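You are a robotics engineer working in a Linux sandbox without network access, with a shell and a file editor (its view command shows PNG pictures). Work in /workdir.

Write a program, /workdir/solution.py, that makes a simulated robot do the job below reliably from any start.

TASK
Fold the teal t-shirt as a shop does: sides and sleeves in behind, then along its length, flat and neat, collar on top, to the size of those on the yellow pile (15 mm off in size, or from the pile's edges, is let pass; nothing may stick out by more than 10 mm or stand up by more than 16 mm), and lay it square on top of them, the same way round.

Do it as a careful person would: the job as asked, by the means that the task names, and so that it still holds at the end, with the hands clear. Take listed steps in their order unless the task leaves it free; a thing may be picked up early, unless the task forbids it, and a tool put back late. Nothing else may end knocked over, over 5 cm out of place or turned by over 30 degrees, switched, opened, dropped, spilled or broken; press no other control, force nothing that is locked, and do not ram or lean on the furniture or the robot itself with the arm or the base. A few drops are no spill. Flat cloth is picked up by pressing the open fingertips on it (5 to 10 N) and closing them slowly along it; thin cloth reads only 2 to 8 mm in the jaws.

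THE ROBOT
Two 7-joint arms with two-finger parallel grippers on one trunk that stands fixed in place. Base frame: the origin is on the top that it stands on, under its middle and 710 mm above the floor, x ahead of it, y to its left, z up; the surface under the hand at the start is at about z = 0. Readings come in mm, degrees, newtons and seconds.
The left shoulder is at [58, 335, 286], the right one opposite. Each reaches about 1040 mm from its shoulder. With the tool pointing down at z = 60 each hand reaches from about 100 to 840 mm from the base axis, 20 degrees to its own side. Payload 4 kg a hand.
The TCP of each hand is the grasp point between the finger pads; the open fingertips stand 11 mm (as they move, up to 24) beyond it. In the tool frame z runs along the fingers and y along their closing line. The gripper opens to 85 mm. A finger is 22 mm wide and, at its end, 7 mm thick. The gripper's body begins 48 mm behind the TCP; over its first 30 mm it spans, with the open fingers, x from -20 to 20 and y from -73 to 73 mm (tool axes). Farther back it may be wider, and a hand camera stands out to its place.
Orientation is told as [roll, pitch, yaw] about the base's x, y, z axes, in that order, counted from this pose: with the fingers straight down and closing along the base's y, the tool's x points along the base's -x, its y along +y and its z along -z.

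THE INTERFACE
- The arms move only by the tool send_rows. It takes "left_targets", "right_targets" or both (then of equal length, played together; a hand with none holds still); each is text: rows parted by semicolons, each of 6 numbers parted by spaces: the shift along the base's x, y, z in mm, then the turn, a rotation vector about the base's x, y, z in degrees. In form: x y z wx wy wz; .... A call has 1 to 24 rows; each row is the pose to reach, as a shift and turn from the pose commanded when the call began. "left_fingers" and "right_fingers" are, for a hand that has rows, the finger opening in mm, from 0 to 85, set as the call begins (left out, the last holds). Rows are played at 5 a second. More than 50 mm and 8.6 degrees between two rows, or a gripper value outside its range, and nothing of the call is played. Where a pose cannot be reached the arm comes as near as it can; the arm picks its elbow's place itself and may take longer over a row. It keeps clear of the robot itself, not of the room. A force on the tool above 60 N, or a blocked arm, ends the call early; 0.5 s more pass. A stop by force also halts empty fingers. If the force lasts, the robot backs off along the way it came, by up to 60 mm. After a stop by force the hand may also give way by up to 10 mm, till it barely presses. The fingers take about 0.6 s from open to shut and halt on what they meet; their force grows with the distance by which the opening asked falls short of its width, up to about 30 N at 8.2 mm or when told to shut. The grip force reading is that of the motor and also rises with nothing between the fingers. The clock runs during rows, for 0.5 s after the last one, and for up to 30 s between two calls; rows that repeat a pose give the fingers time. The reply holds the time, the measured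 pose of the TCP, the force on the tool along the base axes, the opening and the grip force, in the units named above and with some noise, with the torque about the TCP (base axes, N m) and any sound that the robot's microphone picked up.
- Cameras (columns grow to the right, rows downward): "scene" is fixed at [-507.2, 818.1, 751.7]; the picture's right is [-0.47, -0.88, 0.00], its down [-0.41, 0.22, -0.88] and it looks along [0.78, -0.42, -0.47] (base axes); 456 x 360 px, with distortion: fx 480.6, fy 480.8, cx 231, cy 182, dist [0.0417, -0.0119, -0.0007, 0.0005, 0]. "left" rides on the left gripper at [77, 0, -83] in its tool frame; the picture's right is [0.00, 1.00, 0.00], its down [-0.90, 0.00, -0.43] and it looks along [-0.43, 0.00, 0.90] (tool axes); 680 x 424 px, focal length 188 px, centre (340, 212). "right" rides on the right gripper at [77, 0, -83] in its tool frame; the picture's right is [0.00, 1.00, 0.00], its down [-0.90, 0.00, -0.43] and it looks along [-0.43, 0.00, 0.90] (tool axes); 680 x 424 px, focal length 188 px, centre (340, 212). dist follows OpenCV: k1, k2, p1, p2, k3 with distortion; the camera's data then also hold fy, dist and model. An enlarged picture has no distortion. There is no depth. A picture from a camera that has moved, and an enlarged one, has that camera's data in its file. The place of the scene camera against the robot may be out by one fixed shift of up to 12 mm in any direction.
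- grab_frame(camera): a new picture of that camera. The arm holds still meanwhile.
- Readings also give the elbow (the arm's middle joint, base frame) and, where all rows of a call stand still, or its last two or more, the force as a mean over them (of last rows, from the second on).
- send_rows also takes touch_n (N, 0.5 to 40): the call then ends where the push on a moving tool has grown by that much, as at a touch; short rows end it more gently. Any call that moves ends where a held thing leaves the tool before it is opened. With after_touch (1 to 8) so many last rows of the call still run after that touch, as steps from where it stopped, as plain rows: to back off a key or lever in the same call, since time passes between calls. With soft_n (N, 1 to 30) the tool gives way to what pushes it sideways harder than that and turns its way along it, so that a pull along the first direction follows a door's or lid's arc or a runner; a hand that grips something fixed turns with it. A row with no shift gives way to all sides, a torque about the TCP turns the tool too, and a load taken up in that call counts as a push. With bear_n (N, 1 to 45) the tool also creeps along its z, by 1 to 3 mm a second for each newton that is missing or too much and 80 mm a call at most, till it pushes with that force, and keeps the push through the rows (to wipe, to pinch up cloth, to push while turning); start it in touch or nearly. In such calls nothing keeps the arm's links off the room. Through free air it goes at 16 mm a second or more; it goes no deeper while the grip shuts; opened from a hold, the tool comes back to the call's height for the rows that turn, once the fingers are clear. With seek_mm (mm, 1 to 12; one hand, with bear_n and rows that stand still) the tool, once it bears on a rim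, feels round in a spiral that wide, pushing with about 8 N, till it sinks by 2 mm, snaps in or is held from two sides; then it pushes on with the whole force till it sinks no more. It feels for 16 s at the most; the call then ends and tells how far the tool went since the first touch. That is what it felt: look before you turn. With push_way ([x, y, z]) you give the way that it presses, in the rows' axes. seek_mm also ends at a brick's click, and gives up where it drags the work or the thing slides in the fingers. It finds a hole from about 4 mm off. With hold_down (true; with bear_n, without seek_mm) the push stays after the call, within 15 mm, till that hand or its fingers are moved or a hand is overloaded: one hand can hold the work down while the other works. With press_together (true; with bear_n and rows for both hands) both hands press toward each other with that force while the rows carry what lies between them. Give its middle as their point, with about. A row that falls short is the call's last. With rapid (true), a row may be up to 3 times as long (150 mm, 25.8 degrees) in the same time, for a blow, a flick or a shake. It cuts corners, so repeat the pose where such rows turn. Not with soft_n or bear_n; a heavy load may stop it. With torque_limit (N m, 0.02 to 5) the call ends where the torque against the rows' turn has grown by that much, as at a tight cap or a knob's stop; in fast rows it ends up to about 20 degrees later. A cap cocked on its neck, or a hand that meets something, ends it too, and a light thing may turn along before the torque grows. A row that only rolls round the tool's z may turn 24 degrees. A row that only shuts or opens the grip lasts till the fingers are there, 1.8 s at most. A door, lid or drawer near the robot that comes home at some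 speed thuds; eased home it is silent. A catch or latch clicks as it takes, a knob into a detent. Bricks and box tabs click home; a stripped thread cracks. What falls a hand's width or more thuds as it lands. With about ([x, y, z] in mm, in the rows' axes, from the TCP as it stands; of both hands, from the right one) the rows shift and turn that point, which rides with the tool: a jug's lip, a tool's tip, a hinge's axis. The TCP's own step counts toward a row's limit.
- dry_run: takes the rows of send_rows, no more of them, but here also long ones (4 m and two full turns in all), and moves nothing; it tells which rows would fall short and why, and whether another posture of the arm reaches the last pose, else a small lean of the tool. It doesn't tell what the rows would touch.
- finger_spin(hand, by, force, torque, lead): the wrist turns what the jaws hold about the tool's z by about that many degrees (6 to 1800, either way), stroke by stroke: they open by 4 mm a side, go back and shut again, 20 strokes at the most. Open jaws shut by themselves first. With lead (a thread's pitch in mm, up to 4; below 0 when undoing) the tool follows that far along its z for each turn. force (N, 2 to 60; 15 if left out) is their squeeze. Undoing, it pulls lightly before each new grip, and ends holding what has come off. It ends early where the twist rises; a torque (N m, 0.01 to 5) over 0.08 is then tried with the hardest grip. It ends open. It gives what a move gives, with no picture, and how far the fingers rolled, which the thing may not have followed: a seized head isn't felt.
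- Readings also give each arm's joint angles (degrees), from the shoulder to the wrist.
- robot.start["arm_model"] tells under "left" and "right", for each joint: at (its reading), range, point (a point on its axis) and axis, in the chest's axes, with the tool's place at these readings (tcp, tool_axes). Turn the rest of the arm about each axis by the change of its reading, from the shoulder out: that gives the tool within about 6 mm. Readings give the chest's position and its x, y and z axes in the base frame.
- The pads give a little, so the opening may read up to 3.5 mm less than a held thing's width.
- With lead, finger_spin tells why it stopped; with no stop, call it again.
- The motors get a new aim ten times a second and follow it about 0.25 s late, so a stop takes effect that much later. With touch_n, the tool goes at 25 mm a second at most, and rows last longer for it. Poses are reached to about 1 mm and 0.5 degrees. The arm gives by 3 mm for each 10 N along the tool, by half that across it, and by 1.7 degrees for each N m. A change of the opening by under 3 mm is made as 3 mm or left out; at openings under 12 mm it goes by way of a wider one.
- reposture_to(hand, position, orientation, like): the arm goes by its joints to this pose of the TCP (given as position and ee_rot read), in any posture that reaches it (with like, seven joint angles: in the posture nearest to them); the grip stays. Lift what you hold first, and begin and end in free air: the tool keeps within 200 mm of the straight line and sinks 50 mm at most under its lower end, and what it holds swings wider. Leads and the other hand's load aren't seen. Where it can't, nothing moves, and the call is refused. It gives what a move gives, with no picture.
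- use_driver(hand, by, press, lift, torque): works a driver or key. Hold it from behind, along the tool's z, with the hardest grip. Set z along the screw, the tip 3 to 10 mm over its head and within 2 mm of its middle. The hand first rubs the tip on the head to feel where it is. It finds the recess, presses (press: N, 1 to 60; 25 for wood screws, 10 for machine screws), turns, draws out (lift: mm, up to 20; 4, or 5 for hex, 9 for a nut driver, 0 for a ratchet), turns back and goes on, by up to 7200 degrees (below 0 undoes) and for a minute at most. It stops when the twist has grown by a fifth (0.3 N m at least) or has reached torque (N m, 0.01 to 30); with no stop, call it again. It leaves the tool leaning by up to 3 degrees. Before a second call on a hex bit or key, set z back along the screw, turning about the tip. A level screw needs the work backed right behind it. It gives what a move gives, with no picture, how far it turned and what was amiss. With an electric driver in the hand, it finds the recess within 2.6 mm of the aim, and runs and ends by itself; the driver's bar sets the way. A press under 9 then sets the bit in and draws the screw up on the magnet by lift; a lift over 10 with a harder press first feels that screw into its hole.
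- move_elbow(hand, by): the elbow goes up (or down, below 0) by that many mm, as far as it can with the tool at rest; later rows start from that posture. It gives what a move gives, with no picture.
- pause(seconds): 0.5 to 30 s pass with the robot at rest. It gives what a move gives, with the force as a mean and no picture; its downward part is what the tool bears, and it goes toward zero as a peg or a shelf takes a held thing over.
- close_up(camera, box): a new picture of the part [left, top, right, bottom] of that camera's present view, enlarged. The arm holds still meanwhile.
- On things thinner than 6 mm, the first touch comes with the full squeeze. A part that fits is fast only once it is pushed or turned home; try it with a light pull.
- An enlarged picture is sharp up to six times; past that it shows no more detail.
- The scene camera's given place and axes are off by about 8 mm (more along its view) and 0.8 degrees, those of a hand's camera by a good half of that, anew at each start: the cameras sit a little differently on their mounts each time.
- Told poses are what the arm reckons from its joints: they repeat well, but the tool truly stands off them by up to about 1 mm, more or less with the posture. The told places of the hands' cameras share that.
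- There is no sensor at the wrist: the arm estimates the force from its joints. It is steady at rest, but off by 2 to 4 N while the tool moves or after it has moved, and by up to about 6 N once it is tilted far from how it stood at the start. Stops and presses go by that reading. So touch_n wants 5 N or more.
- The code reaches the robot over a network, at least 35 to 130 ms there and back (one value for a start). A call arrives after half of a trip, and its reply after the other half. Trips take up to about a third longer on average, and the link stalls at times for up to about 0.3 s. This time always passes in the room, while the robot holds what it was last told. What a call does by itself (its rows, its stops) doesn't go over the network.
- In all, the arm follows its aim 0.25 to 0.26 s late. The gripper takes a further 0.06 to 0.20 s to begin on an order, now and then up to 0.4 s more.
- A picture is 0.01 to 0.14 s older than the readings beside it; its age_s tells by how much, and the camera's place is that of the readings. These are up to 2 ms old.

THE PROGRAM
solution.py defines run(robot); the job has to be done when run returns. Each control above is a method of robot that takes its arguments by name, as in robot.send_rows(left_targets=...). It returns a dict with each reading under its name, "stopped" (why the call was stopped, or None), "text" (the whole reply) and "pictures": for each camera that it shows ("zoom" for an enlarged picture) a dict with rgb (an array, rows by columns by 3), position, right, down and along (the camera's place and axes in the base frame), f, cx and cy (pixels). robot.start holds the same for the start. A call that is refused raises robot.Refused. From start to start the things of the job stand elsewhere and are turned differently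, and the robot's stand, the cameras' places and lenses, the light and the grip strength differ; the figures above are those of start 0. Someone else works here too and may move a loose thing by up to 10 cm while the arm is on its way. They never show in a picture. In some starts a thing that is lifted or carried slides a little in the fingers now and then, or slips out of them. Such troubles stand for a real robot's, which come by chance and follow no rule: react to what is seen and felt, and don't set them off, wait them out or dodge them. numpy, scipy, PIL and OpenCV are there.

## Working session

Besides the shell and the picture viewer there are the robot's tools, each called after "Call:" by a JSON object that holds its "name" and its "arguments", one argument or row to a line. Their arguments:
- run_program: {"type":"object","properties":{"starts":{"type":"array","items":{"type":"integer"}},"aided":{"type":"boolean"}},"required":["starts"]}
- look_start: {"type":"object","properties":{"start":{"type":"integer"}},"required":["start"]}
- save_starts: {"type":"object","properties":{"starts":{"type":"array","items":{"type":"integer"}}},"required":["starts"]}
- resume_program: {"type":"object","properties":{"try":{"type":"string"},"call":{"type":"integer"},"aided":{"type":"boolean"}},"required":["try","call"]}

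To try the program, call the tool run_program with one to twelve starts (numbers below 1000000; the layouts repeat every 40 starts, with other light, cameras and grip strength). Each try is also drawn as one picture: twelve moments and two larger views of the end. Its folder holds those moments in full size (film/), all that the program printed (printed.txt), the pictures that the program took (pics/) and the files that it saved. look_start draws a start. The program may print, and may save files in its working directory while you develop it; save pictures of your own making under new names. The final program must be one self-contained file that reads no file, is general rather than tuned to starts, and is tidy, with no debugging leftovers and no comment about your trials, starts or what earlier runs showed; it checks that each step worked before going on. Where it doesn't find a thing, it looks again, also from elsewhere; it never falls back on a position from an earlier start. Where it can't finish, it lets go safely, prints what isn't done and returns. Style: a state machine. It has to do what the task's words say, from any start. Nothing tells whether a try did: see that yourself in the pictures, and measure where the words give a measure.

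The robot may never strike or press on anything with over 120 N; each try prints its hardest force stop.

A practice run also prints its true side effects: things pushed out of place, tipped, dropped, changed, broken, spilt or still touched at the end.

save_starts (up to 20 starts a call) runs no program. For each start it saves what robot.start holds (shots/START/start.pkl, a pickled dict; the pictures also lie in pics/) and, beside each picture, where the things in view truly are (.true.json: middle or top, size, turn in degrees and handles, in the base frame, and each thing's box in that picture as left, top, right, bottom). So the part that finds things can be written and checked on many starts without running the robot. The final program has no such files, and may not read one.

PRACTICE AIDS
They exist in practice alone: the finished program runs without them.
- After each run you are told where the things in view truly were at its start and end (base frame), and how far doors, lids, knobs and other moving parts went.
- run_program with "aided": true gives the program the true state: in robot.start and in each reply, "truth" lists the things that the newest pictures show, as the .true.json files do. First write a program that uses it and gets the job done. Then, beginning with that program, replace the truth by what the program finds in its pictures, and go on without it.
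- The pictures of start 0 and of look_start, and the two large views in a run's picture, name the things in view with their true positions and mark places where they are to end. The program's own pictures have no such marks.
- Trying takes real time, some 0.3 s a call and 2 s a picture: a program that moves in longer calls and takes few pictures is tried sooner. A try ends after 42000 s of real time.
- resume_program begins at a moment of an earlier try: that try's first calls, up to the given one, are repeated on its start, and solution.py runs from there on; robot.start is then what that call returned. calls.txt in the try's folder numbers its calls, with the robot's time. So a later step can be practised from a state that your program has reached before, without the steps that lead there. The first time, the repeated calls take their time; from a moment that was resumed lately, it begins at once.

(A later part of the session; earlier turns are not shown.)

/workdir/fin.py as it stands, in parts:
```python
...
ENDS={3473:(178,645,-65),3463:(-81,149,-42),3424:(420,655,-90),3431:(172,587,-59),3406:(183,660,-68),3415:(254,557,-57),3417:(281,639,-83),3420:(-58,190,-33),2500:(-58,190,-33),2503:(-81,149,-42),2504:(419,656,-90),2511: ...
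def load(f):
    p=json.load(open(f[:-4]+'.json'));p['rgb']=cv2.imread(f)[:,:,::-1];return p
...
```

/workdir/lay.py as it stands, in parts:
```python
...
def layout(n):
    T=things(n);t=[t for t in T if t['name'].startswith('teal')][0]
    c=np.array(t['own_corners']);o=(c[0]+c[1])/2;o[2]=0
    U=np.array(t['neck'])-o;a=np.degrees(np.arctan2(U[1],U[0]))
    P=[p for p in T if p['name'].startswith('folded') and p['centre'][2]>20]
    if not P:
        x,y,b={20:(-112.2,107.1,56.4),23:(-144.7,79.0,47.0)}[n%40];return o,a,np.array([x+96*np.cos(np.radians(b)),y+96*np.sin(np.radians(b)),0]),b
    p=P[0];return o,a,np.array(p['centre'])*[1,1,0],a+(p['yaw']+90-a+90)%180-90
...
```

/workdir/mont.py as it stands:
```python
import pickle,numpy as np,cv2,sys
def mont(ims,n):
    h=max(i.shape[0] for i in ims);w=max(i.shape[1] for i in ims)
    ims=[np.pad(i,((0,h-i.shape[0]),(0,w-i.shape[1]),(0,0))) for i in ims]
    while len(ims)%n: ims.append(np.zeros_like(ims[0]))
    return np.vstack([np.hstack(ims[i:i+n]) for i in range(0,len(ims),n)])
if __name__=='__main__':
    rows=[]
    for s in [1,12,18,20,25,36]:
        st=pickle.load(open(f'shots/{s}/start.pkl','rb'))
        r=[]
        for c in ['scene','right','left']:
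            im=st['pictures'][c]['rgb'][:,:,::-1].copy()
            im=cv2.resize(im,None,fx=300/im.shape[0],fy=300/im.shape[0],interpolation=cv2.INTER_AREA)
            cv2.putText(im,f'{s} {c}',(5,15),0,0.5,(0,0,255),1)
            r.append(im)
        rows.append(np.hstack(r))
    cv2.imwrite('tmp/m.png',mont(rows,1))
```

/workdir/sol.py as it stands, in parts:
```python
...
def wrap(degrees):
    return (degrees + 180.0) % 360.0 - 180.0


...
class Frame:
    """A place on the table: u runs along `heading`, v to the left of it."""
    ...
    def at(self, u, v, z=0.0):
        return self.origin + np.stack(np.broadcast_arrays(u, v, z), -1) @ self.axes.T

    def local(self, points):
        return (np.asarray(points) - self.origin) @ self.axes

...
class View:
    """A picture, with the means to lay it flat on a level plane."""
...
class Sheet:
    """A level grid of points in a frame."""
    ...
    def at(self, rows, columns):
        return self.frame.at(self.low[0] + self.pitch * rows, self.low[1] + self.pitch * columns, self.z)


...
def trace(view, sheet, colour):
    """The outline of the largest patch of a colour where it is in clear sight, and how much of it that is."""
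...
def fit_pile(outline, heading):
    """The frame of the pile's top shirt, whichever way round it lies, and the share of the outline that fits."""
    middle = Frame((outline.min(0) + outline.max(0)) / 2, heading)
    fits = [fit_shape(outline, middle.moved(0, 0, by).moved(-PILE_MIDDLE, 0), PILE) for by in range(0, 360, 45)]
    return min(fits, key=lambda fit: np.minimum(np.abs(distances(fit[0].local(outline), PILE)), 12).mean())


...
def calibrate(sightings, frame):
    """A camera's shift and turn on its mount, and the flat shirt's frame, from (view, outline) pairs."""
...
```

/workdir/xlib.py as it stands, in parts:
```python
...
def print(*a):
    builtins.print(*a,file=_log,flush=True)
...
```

View /workdir/tmp/m.png

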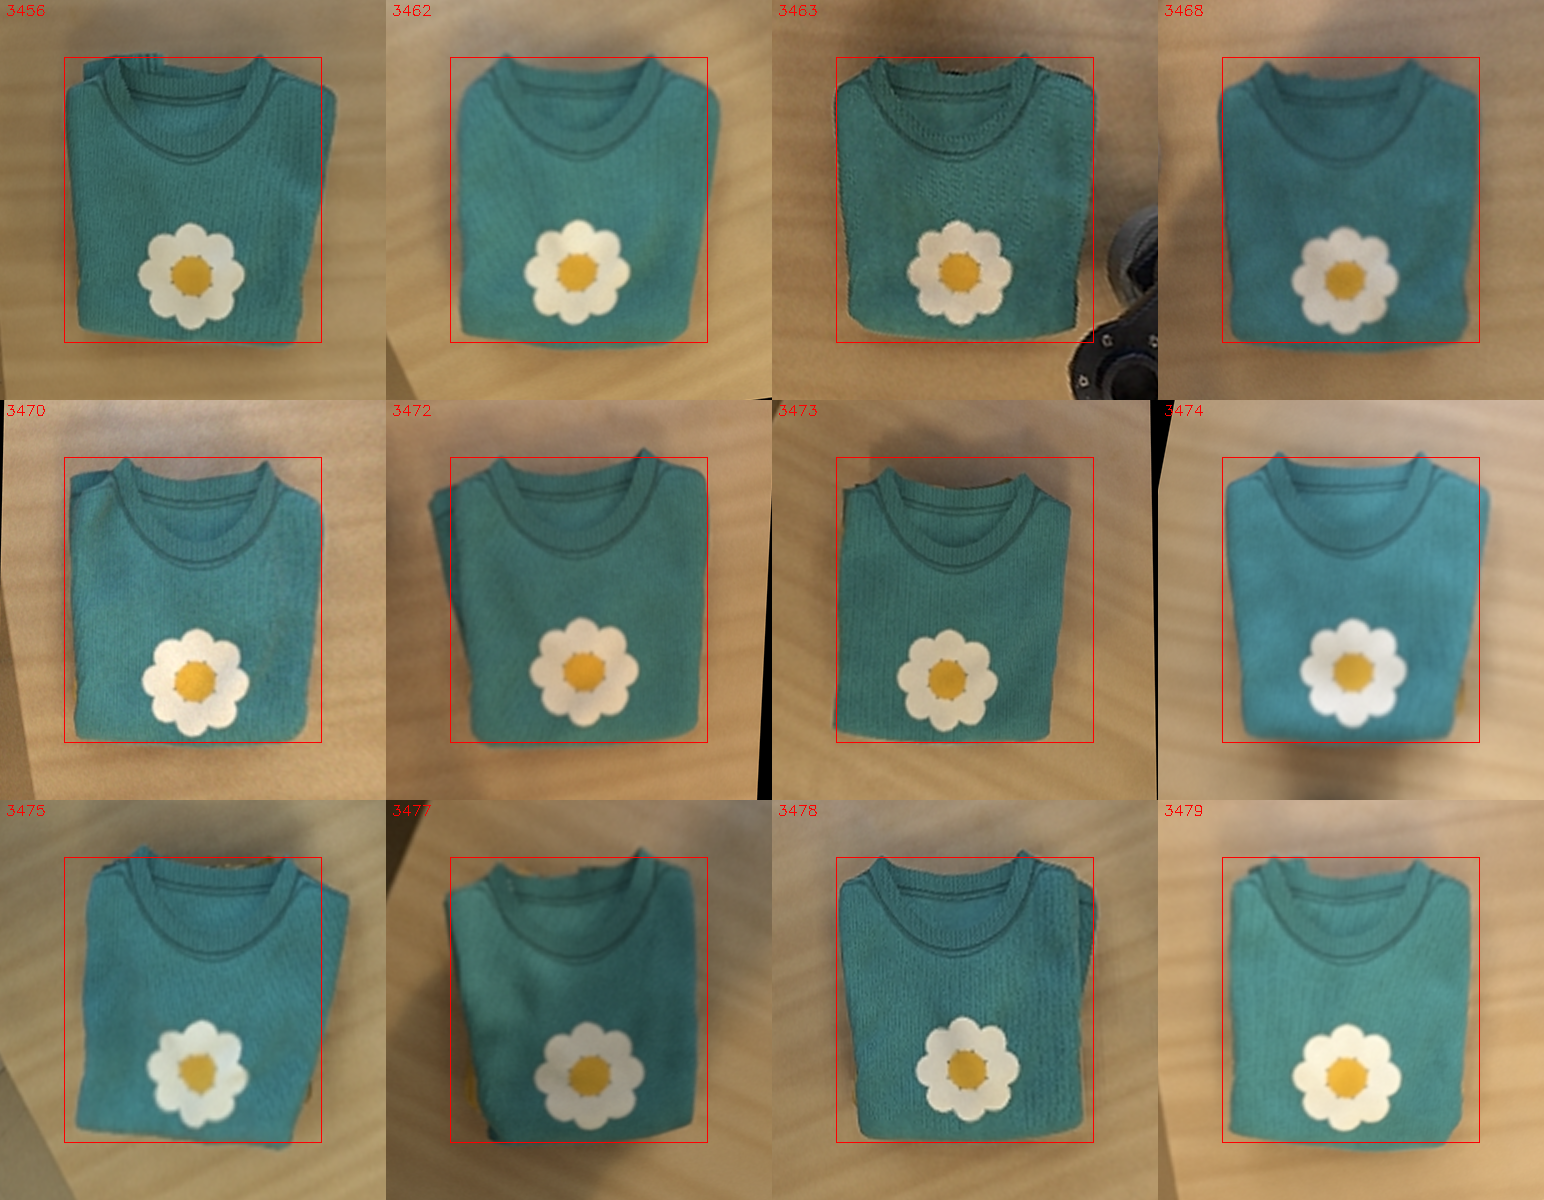

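```bash
cd /workdir; cat > pe.py <<'E'
# the program's own pile estimate, redone offline, against the truth
import sys,glob,os,numpy as np,sol as S,lay
from fin import load,ENDS
sl=(S.CLEAR_ROWS+8-212)/188
R=[]
for g in sys.argv[1:]:
  for d in sorted(glob.glob('runs/'+g)):
    n=int(d.split('start')[-1]);o,a,pc,b=lay.layout(n);shirt=S.Frame(o,a)
    if pc is None: pc=np.array([*ENDS[n][:2],0]);b=ENDS[n][2]+90
    true=S.Frame(pc,b)
    fs=sorted(f for f in glob.glob(d+'/pics/*.png') if not os.path.basename(f).startswith('000'))
    num=[int(os.path.basename(f)[:3]) for f in fs]
    pair={k for i in range(len(fs)-1) if num[i+1]==num[i]+1 and 'left' in fs[i] and 'right' in fs[i+1] for k in (i,i+1)}
    single=[f for i,f in enumerate(fs) if i not in pair];first=min(pair)
    corr={}
    for hand in S.HANDS:
        sight=[]
        for f in fs[:first]:
            if hand not in f: continue
            v=S.View(load(f),clear_slope=sl);out,seen=S.trace(v,S.Sheet(shirt,(-130,-370),(530,370),3,1.5),S.TEAL)
            if len(out)>200 and seen>0.8: sight.append((v,out))
        if len(sight)>=2: corr[hand],fr=S.calibrate(sight[:2],shirt)
    res=[]
    for f in single:
        hand='left' if 'left' in f else 'right'
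        if hand not in corr: continue
        v=S.View(load(f),corr[hand],sl);out,seen=S.trace(v,S.Sheet(true,(-260,-260),(260,260),S.PILE_RIM,1.5),S.YELLOW)
        if len(out)<100 or seen<.9: continue
        p,share=S.fit_pile(out,true.heading);e=true.local(p.at(S.PILE_MIDDLE,0));eye=true.local(v.eye)
        if share>.7 and np.linalg.norm(e)<20: res.append('%s du%+.1f dv%+.1f da%+.1f eye(%d,%d,%d)'%(os.path.basename(f)[:5],e[0],e[1],S.wrap(p.heading-b),*eye))
    print(n,' | '.join(res))
E
python pe.py '051*' '052*'; cat lay.py; cat rolls.py fin2.py | head -90
```

```text
3400 003_l du-1.4 dv-1.9 da-0.8 eye(216,-370,499) | 009_l du-2.2 dv-1.1 da-0.1 eye(-4,-14,360) | 056_l du-0.7 dv-2.0 da-0.5 eye(0,-1,397)
3404 003_l du-2.3 dv-4.3 da-0.3 eye(240,-345,480) | 009_l du-0.8 dv+0.5 da-0.4 eye(0,-10,378) | 058_l du-1.9 dv-2.1 da-0.3 eye(-7,-4,375)
3406 006_l du+0.6 dv-2.4 da-1.4 eye(15,-407,504) | 009_l du-0.5 dv-0.3 da-1.1 eye(9,-4,362) | 064_l du-1.4 dv-0.1 da-1.2 eye(3,0,412)
3413 005_r du-4.5 dv+0.2 da-1.3 eye(146,-414,506) | 009_r du-2.4 dv-1.6 da-0.7 eye(83,-89,408) | 057_r du-2.3 dv+0.1 da-0.8 eye(77,-104,383)
3415 004_l du-0.8 dv-1.9 da-0.9 eye(-136,-387,476) | 007_l du-2.6 dv-1.1 da-2.8 eye(-91,-380,493) | 010_l du-0.5 dv+0.0 da-0.6 eye(-9,-20,358) | 057_l du-0.8 dv+0.7 da-0.4 eye(-2,-14,369)
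3417 003_l du-3.2 dv-0.6 da-0.4 eye(12,-431,478) | 006_l du-1.1 dv+1.1 da-0.4 eye(35,-386,485) | 009_l du-3.1 dv+0.4 da-1.4 eye(-3,-7,363) | 058_l du-1.6 dv-2.0 da-1.3 eye(-2,-20,363)
3420 009_r du-1.7 dv-1.6 da-0.2 eye(-14,-18,387) | 063_r du-1.3 dv-0.5 da+0.3 eye(-12,3,393)
3424 006_l du-3.9 dv-0.2 da-1.5 eye(-61,-383,548) | 008_l du-3.0 dv+0.2 da-1.1 eye(-9,-5,367) | 058_l du+0.6 dv-1.1 da-0.7 eye(-11,-21,361)
3426 003_l du-1.2 dv-0.0 da-0.9 eye(248,-271,492) | 009_l du-0.8 dv+0.1 da-0.9 eye(8,-8,404) | 056_l du-1.5 dv-0.3 da-0.7 eye(0,4,398)
3429 005_l du-1.3 dv+2.7 da-0.8 eye(226,-249,462) | 007_l du-0.7 dv-2.7 da-1.1 eye(9,4,355) | 055_l du-1.1 dv-0.6 da-1.5 eye(-9,7,369)
3431 005_r du-3.5 dv-1.6 da-3.5 eye(-51,-394,519) | 010_r du+0.3 dv-3.3 da-1.1 eye(53,-217,286) | 060_r du-1.0 dv-1.3 da-0.3 eye(-15,-148,427)
3436 012_r du-2.5 dv-3.3 da-0.3 eye(121,-99,385) | 061_r du-0.9 dv-2.9 da-0.5 eye(85,-127,374)
3456 003_l du-2.3 dv-1.4 da+0.2 eye(155,-397,495) | 006_l du-1.5 dv-2.8 da+0.2 eye(155,-379,496) | 009_l du-1.5 dv-1.2 da+0.2 eye(0,-26,367) | 058_l du+0.4 dv-0.1 da-0.2 eye(0,-9,382)
3462 004_l du-3.0 dv+0.5 da-2.1 eye(333,-285,473) | 007_l du+2.8 dv-0.7 da-0.8 eye(354,-242,489) | 010_l du-2.4 dv-2.0 da-1.6 eye(4,-2,379) | 058_l du-1.5 dv-1.3 da-1.3 eye(3,-9,354)
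3463 003_r du+0.7 dv+1.3 da+0.3 eye(116,-366,501) | 009_r du-1.4 dv+1.9 da+0.2 eye(6,-9,460) | 056_r du-1.2 dv+1.7 da-0.0 eye(3,4,450)
3468 003_l du-2.9 dv+1.6 da-0.3 eye(148,-309,490) | 006_l du-2.1 dv+0.9 da-0.8 eye(224,-303,460) | 010_l du-2.6 dv+0.6 da-0.7 eye(-7,-4,401) | 058_l du-2.5 dv+0.6 da-0.8 eye(-3,0,406)
3470 004_l du-0.1 dv-3.6 da-1.1 eye(133,-403,486) | 007_l du-0.3 dv-0.1 da-1.2 eye(137,-378,489) | 010_l du-0.4 dv+0.5 da-1.1 eye(16,-6,353) | 057_l du-1.3 dv+0.0 da-1.2 eye(1,5,377)
3472 008_r du-1.1 dv-3.3 da-0.6 eye(15,-5,427) | 055_r du-3.1 dv-1.1 da-0.4 eye(-7,-7,417)
3473 006_l du-3.6 dv-0.6 da-3.9 eye(7,-426,541) | 009_l du-0.1 dv+0.3 da-0.2 eye(14,-41,387) | 058_l du-1.6 dv+2.2 da-0.5 eye(9,2,405)
3474 004_l du-1.5 dv-3.4 da-0.5 eye(73,-369,518) | 007_l du-1.3 dv-3.6 da-0.5 eye(60,-397,488) | 009_l du+1.0 dv-1.6 da-0.7 eye(1,-17,360) | 057_l du+0.5 dv-1.7 da-0.6 eye(4,-16,371)
3475 002_r du-0.6 dv-5.3 da-1.1 eye(259,-282,497) | 005_r du-1.2 dv-4.9 da-1.1 eye(256,-269,555) | 009_r du-1.5 dv-3.7 da-0.4 eye(117,-85,436) | 057_r du-1.2 dv-4.0 da-0.3 eye(96,-93,410)
3477 004_r du-7.7 dv-2.9 da-2.4 eye(23,-379,522) | 011_r du-2.0 dv-1.4 da+0.1 eye(-5,3,373) | 064_r du-0.5 dv-0.8 da+0.5 eye(-11,-1,400)
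3478 004_l du-0.5 dv-4.7 da-0.2 eye(288,-256,473) | 007_l du-0.4 dv-4.0 da+0.2 eye(321,-239,488) | 010_l du-1.8 dv-1.8 da+0.0 eye(4,-18,369) | 056_l du-1.3 dv-1.7 da+0.5 eye(4,-35,338)
3479 008_l du-1.9 dv+0.8 da-0.8 eye(7,-6,390) | 058_l du-3.2 dv+0.7 da-0.9 eye(-8,0,397)
import json,pickle,numpy as np
def things(n): return sum([json.load(open(f'/workdir/shots/{n%40}/pics/000_{c}.true.json'))['things'] for c in ('left','right','scene')],[])
def layout(n):
    T=things(n);t=[t for t in T if t['name'].startswith('teal')][0]
    c=np.array(t['own_corners']);o=(c[0]+c[1])/2;o[2]=0
    U=np.array(t['neck'])-o;a=np.degrees(np.arctan2(U[1],U[0]))
    P=[p for p in T if p['name'].startswith('folded') and p['centre'][2]>20]
    if not P:
        x,y,b={20:(-112.2,107.1,56.4),23:(-144.7,79.0,47.0)}[n%40];return o,a,np.array([x+96*np.cos(np.radians(b)),y+96*np.sin(np.radians(b)),0]),b
    p=P[0];return o,a,np.array(p['centre'])*[1,1,0],a+(p['yaw']+90-a+90)%180-90
def start(n): return pickle.load(open(f'/workdir/shots/{n%40}/start.pkl','rb'))
if __name__=='__main__':
    for n in range(40):
        o,a,p,b=layout(n);U=np.array([np.cos(np.radians(a)),np.sin(np.radians(a)),0]);V=np.cross([0,0,1],U)
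        j=[t for t in things(n) if t['name'].startswith('yellow sham')]
        r=lambda q:'(%4.0f %4.0f)'%((q-o)@U,(q-o)@V)
        print(n,'hem',o[:2].round(),'%.0f'%a,'| pile',None if p is None else (p[:2].round().tolist(),round(b),r(p)),'| box',r(np.array(j[0]['centre'])) if j else None)
import ast,os
out=[]
for n in range(40):
    f='tmp/o%d.txt'%n
    if not os.path.exists(f): out.append('%d ?'%n);continue
    L=open(f).read().split('\n');P=[l for l in L if l.startswith('plan fold_onto') and "'left'" in l and "'right'" in l]
    if not P: out.append('%d ?'%n);continue
    l=min(P,key=lambda l:float(l.split()[5]));x=ast.literal_eval(l[l.rindex('['):])
    out.append('%2d c%4s p %3d %3d r3 %3d %3d%s'%(n,l.split()[5],x[1],x[7],x[5],x[11],' S' if any('STATE slide' in l for l in L) else '  '))
for i in range(0,40,4): print(' | '.join(out[i:i+4]))
# dev runs: measure from the stored check_packet picture with the program's own calibration and the TRUE pile frame
import sys,glob,re,cv2,numpy as np,sol as S
from v2 import *
ims=[];G={}
for a in sys.argv[1:]:
  for d in sorted(glob.glob('runs/'+a)):
    L=open(d+'/log.txt').read().split('\n');var=[l[8:] for l in L if l.startswith('VARIANT')];var=var[0] if var else ''
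    R=load(d,'check_packet');Z=load(d,'check_packetz')
    if not R: print(d,'no packet');continue
    r=R[0];pf=S.Frame(*r['pile']).moved(96,0)
    v=S.View(r['pic'],r['corr'],(230-212)/188);out,seen=S.trace(v,S.Sheet(pf,(-250,-250),(250,250),54,1),S.TEAL);P=pf.local(out)[:,:2]
    lo=np.array([-99.5,-90])-P.min(0);hi=P.max(0)-[99.5,90];w=[np.ptp(P[np.abs(P[:,0]-u)<4,1]) for u in (-70,-30,10,50)]
    t=teal(r) if r['truth'] else None;C=pf.local(np.array([*t['own_corners'],t['neck']]))[:,1] if t else np.zeros(5)
    jaws=['/'.join(re.search(r'op (\S+)',L[i+k])[1] for k in (1,2)) for i,l in enumerate(L) if l.startswith('shut')]
    G.setdefault(var,[]).append((d[-4:],[lo[0],hi[0],lo[1],hi[1],lo[1]+hi[1],w[0],w[2],180+lo[1]+hi[1]-w[0],*C,t['top_z'] if t else 0],jaws[-1]))
    im=rect(fix(Z[0]),pf.origin,pf.heading,-125,125,-120,120,.95,54);cv2.rectangle(im,(int(30/.95),int(25.5/.95)),(int(210/.95),int(224.5/.95)),(0,0,255),1)
    cv2.putText(im,d[-4:]+' '+var,(5,15),0,.45,(0,0,255),1);ims.append((var,im))
print('     crease collar right left dwid | w0 wmid flare | hemL hemR slvR slvL neck | top')
for k,rows in sorted(G.items()):
    print(k)
    for n,x,j in rows: print(n,' '.join('%5.0f'%y for y in x),j)
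    X=np.array([x for _,x,_ in rows]);print('mean',' '.join('%5.1f'%y for y in X.mean(0)));print('sd  ',' '.join('%5.1f'%y for y in X.std(0)))
cv2.imwrite('tmp/m.png',mont([im for _,im in sorted(ims,key=lambda x:x[0])],6))
```

```bash
cd /workdir; cat v2.py | head -30; for b in 033 034 035 036 037 038 039 044 045 046 048 050; do n=$(ls runs/${b}_*/v*check_packet.pkl 2>/dev/null | wc -l); f=$(ls runs/${b}_*/solution.py 2>/dev/null| head -1); echo "== $b $n"; [ -n "$f" ] && grep -h "^LAYING_END\|^TIP_RADIUS\|^LAYING_TURN\|^LAYING_SHIFT\|^LENGTH_LINE\|^GRIP_TURN\|^CREASE_TURN\|relief=0.3\|crease, place" $f | cut -c1-130; done; grep -A22 "^shut" runs/048_start2321/log.txt | tail -24 | cut -c1-150
```

```text
import sys,glob,pickle,cv2,numpy as np
from mont import mont
from vw import rect
from scipy.spatial.transform import Rotation
def fix(r):
    p=dict(r['pic']);A=np.array([p[n] for n in('right','down','along')]).T;c=r['corr']
    p['position']=np.array(p['position'])+A@c[:3];A=A@Rotation.from_rotvec(c[3:],degrees=True).as_matrix()
    p['right'],p['down'],p['along']=A.T;return p
def load(d,tag): return [pickle.load(open(f,'rb')) for f in sorted(glob.glob(d+'/v*_%s.pkl'%tag))]
def teal(r): return [t for t in r['truth'] or [] if t['name'].startswith('teal')][0]
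if __name__=='__main__':
  ims=[];res=.85
  for a in sys.argv[2:]:
    for d in sorted(glob.glob('runs/'+a)):
        name=d.split('/')[1].replace('_start',':')
        for f in sorted(glob.glob(d+'/v*z.pkl')):
            tag=f.split('/')[-1][4:-5];r=pickle.load(open(f,'rb'))
            if r['hand']=='scene':
                im=r['pic']['rgb'][:,:,::-1];s=330/max(im.shape[:2]);im=cv2.resize(im,None,fx=s,fy=s,interpolation=cv2.INTER_AREA)
            else:
                if tag==globals().get('last') and d==lastd: last=None;continue
                last,lastd=tag,d;t=teal(r)
                if tag in('end','check_packet'):
                    o,h=r['pile'];im=rect(fix(r),o,h,-40,240,-135,135,res,52);cv2.rectangle(im,(int(45/res),int(44/res)),(int(225/res),int(243/res)),(0,0,255),1)
                else:
                    dd=np.array(t['neck'])-t['centre'];h=np.degrees(np.arctan2(dd[1],dd[0]));im=rect(fix(r),t['centre'],h,-140,140,-135,135,res,15);cv2.rectangle(im,(int(45/res),int(40/res)),(int(225/res),int(240/res)),(0,0,255),1)
                tag+=' top %.0f'%t['top_z']
            im=np.ascontiguousarray(im);cv2.putText(im,name+' '+tag,(5,15),0,.45,(0,0,255),1);ims.append(im)
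  cv2.imwrite('tmp/m.png',mont(ims,int(sys.argv[1])))
== 033 2
LENGTH_LINE, LENGTH_SPAN = 199.5, 94.0
LAYING_END = [(152, 98), (97, 59), (46, 23), (32, 14)]
    return Stroke(LENGTH_SPAN, keys, swing=4, relief=0.3)
== 034 12
LENGTH_LINE, LENGTH_SPAN = 199.5, 94.0
LAYING_END = [(152, 98), (97, 59), (46, 23), (32, 14)]
    return Stroke(LENGTH_SPAN, keys, swing=4, relief=0.3)
== 035 12
TIP_RADIUS, FINGER_RADIUS, LEANING_ROLL = 5.0, 16.0, -10.0
LENGTH_LINE, LENGTH_SPAN = 199.5, 94.0
LAYING_END = [(152, 98), (97, 59), (46, 23), (32, 14)]
    return Stroke(LENGTH_SPAN, keys, swing=4, relief=0.3)
== 036 0
TIP_RADIUS, FINGER_RADIUS, LEANING_ROLL = 5.0, 16.0, -10.0
LENGTH_LINE, LENGTH_SPAN = 199.5, 94.0
LAYING_END = [(152, 98), (97, 59), (46, 23), (32, 14)]
    return Stroke(LENGTH_SPAN, keys, swing=4, relief=0.3)
== 037 0
TIP_RADIUS, FINGER_RADIUS, LEANING_ROLL = 5.0, 16.0, -10.0
LENGTH_LINE, LENGTH_SPAN = 199.5, 94.0
GRIP_TURN, LAYING_TURN, LAYING_SHIFT = 0.7, 1.5, 1.0
LAYING_END = [(152, 98), (97, 59), (46, 23), (32, 14)]
    return Stroke(LENGTH_SPAN, keys, swing=4, relief=0.3)
== 038 12
TIP_RADIUS, FINGER_RADIUS, LEANING_ROLL = 5.0, 16.0, -10.0
LENGTH_LINE, LENGTH_SPAN = 199.5, 94.0
GRIP_TURN, LAYING_TURN, LAYING_SHIFT = 0.7, 1.5, 1.0
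LAYING_END = [(152, 98), (97, 59), (46, 23), (32, 14)]
    return Stroke(LENGTH_SPAN, keys, swing=4, relief=0.3)
== 039 0
TIP_RADIUS, FINGER_RADIUS, LEANING_ROLL = 5.0, 16.0, -10.0
LENGTH_LINE, LENGTH_SPAN = 199.5, 94.0
GRIP_TURN, LAYING_TURN, LAYING_SHIFT = 0.7, 1.5, 1.0
LAYING_END = [(152, 98), (97, 59), (46, 23), (32, 14)]
    return Stroke(LENGTH_SPAN, keys, swing=4, relief=0.3)
== 044 12
TIP_RADIUS, FINGER_RADIUS, LEANING_ROLL = 5.0, 16.0, -10.0
LENGTH_LINE, LENGTH_SPAN = 199.5, 56.0
LAYING_TURN = 1.0  # The pile's edges stand turned by this much against the frame that is fitted to its rim.
LAYING_END = [(152, 98), (97, 59), (46, 23), (32, 14)]
    crease, place = strip.moved(LENGTH_LINE, 0, -90), pile.moved(0, 0, LAYING_TURN)
    return Stroke(LENGTH_SPAN, keys, swing=4, relief=0.3)
== 045 11
TIP_RADIUS, FINGER_RADIUS, LEANING_ROLL = 5.0, 16.0, -10.0
LENGTH_LINE, LENGTH_SPAN = 199.5, 60.0
LAYING_TURN = 1.0  # The pile's edges stand turned by this much against the frame that is fitted to its rim.
LAYING_END = [(152, 98), (97, 59), (46, 23), (32, 14)]
    crease, place = strip.moved(LENGTH_LINE, 0, -90), pile.moved(0, 0, LAYING_TURN)
    return Stroke(LENGTH_SPAN, keys, swing=4, relief=0.3)
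== 046 0
TIP_RADIUS, FINGER_RADIUS, LEANING_ROLL = 5.0, 16.0, -10.0
LENGTH_LINE = 199.5
LAYING_TURN = 1.0  # The pile's edges stand turned by this much against the frame that is fitted to its rim.
LAYING_END = [(152, 98), (97, 59), (46, 23), (32, 14)]
    crease, place = strip.moved(LENGTH_LINE, 0, -90), pile.moved(0, 0, LAYING_TURN)
    return Stroke(span, keys, swing=4, relief=0.3)
== 048 32
TIP_RADIUS, FINGER_RADIUS, LEANING_ROLL = 5.0, 16.0, -10.0
LENGTH_LINE = 199.5
LAYING_TURN = 1.0  # The pile's edges stand turned by this much against the frame that is fitted to its rim.
LAYING_END = [(152, 98), (97, 59), (46, 23), (32, 14)]
    crease, place = strip.moved(LENGTH_LINE, 0, -90), pile.moved(0, 0, LAYING_TURN)
    return Stroke(span, keys, swing=4, relief=0.3)
GRIP_TURN = (-1.5, 1.5)[VAR % 2]
== 050 11
TIP_RADIUS, FINGER_RADIUS, LEANING_ROLL = 5.0, 16.0, -10.0
LENGTH_LINE, LENGTH_SPAN = 199.5, 72.0
CREASE_TURN = 1.5  # The hem half strays toward the side that was folded second; the crease is turned against that.
LAYING_TURN = 1.0  # The pile's edges stand turned by this much against the frame that is fitted to its rim.
LAYING_END = [(152, 98), (97, 59), (46, 23), (32, 14)]
    crease, place = strip.moved(LENGTH_LINE, 0, first_side * CREASE_TURN - 90), pile.moved(0, 0, LAYING_TURN)
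    return Stroke(LENGTH_SPAN, keys, swing=4, relief=0.3)
--
shut t=182.6 real 2300 
     left [309.9, 38.2, 29.9] [0.4, -17.8, -89.2] F [0.8, -1.5, 9.7] op 8.9 J [23.5, 37.3, -20.2, 130.9, -36.1, 2.2, -93.5]
     right [309.8, -46.5, 30.4] [-0.2, -18.8, 91.1] F [-0.8, 1.7, 7.2] op 7.7 J [26.3, 36.2, -13.1, 131.9, -78.1, 7.6, -47.8]
rows t=183.7 real 2358 
     left [317.8, 39.8, 55.5] [-0.3, -17.7, -89.0] F [0.0, -2.8, -1.5] op 8.9 J [26.2, 32.3, -14.4, 128.7, -35.3, 10.8, -94.6]
     right [317.8, -46.5, 57.5] [-0.1, -18.6, 91.0] F [0.5, 1.0, -1.4] op 7.2 J [36.2, 30.7, 1.2, 130.2, -63.0, 17.8, -64.0]
rows t=186.2 real 2495 
     left [356.6, 86.9, 262.9] [-5.3, -17.9, -91.5] F [0.2, -1.0, 1.6] op 8.9 J [26.6, 10.9, 2.7, 106.2, -21.6, 62.7, -101.6]
     right [350.2, 1.4, 263.4] [-0.2, -18.5, 86.7] F [-0.1, 1.6, -0.1] op 7.2 J [56.9, 11.9, 21.3, 105.4, -22.9, 53.4, -117.6]
rows t=188.8 real 2627 
     left [424.9, 353.6, 262.9] [-1.6, -18.4, -112.7] F [-1.5, 0.0, -0.6] op 8.4 J [-5.4, 19.1, 13.3, 95.1, -17.2, 80.4, -43.5]
     right [390.8, 272.5, 262.0] [1.4, -20.1, 66.4] F [0.3, 0.9, 0.6] op 7.2 J [71.6, 41.5, 26.4, 60.2, -25.5, 63.3, -159.5]
   T {'centre': [409.0, 316.0, 175.0], 'corners': [[416.0, 229.0, 91.0], [475.0, 364.0, 110.0], [403.0, 404.0, 91.0], [348.0, 281.0, 76.0]], 'top_z': 
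   T {'centre': [410.0, 315.0, 175.0], 'corners': [[420.0, 226.0, 92.0], [475.0, 364.0, 111.0], [409.0, 406.0, 90.0], [350.0, 278.0, 75.0]], 'top_z': 
  new_place ('yellow', None)
rows t=191.6 real 2826 
     left [324.4, 395.9, 155.4] [-1.5, -18.5, -113.0] F [-0.7, -0.3, 0.7] op 8.4 J [-14.3, 19.1, 15.4, 119.8, -17.4, 59.0, -26.0]
     right [290.9, 315.6, 155.9] [7.8, -20.1, 63.9] F [-0.1, 0.3, -0.5] op 7.2 J [78.4, 45.6, 21.8, 72.6, -31.6, 47.1, -161.8]
rows t=194.0 real 3025 
     left [226.9, 438.9, 82.1] [-1.8, -18.6, -112.8] F [1.7, -1.9, 3.2] op 8.9 J [-29.1, 25.0, 17.5, 134.5, -18.5, 41.3, -4.5]
     right [196.8, 357.3, 81.8] [12.0, -19.8, 62.6] F [0.5, 0.8, 2.5] op 7.2 J [84.8, 52.1, 18.3, 74.4, -36.5, 37.9, -165.5]
rows t=195.0 real 3096 
     left [226.5, 439.0, 82.0] [-1.9, -18.6, -112.8] F [0.4, -0.6, 1.5] op 29.5 J [-29.2, 25.0, 17.5, 134.5, -18.5, 41.3, -4.5]
```

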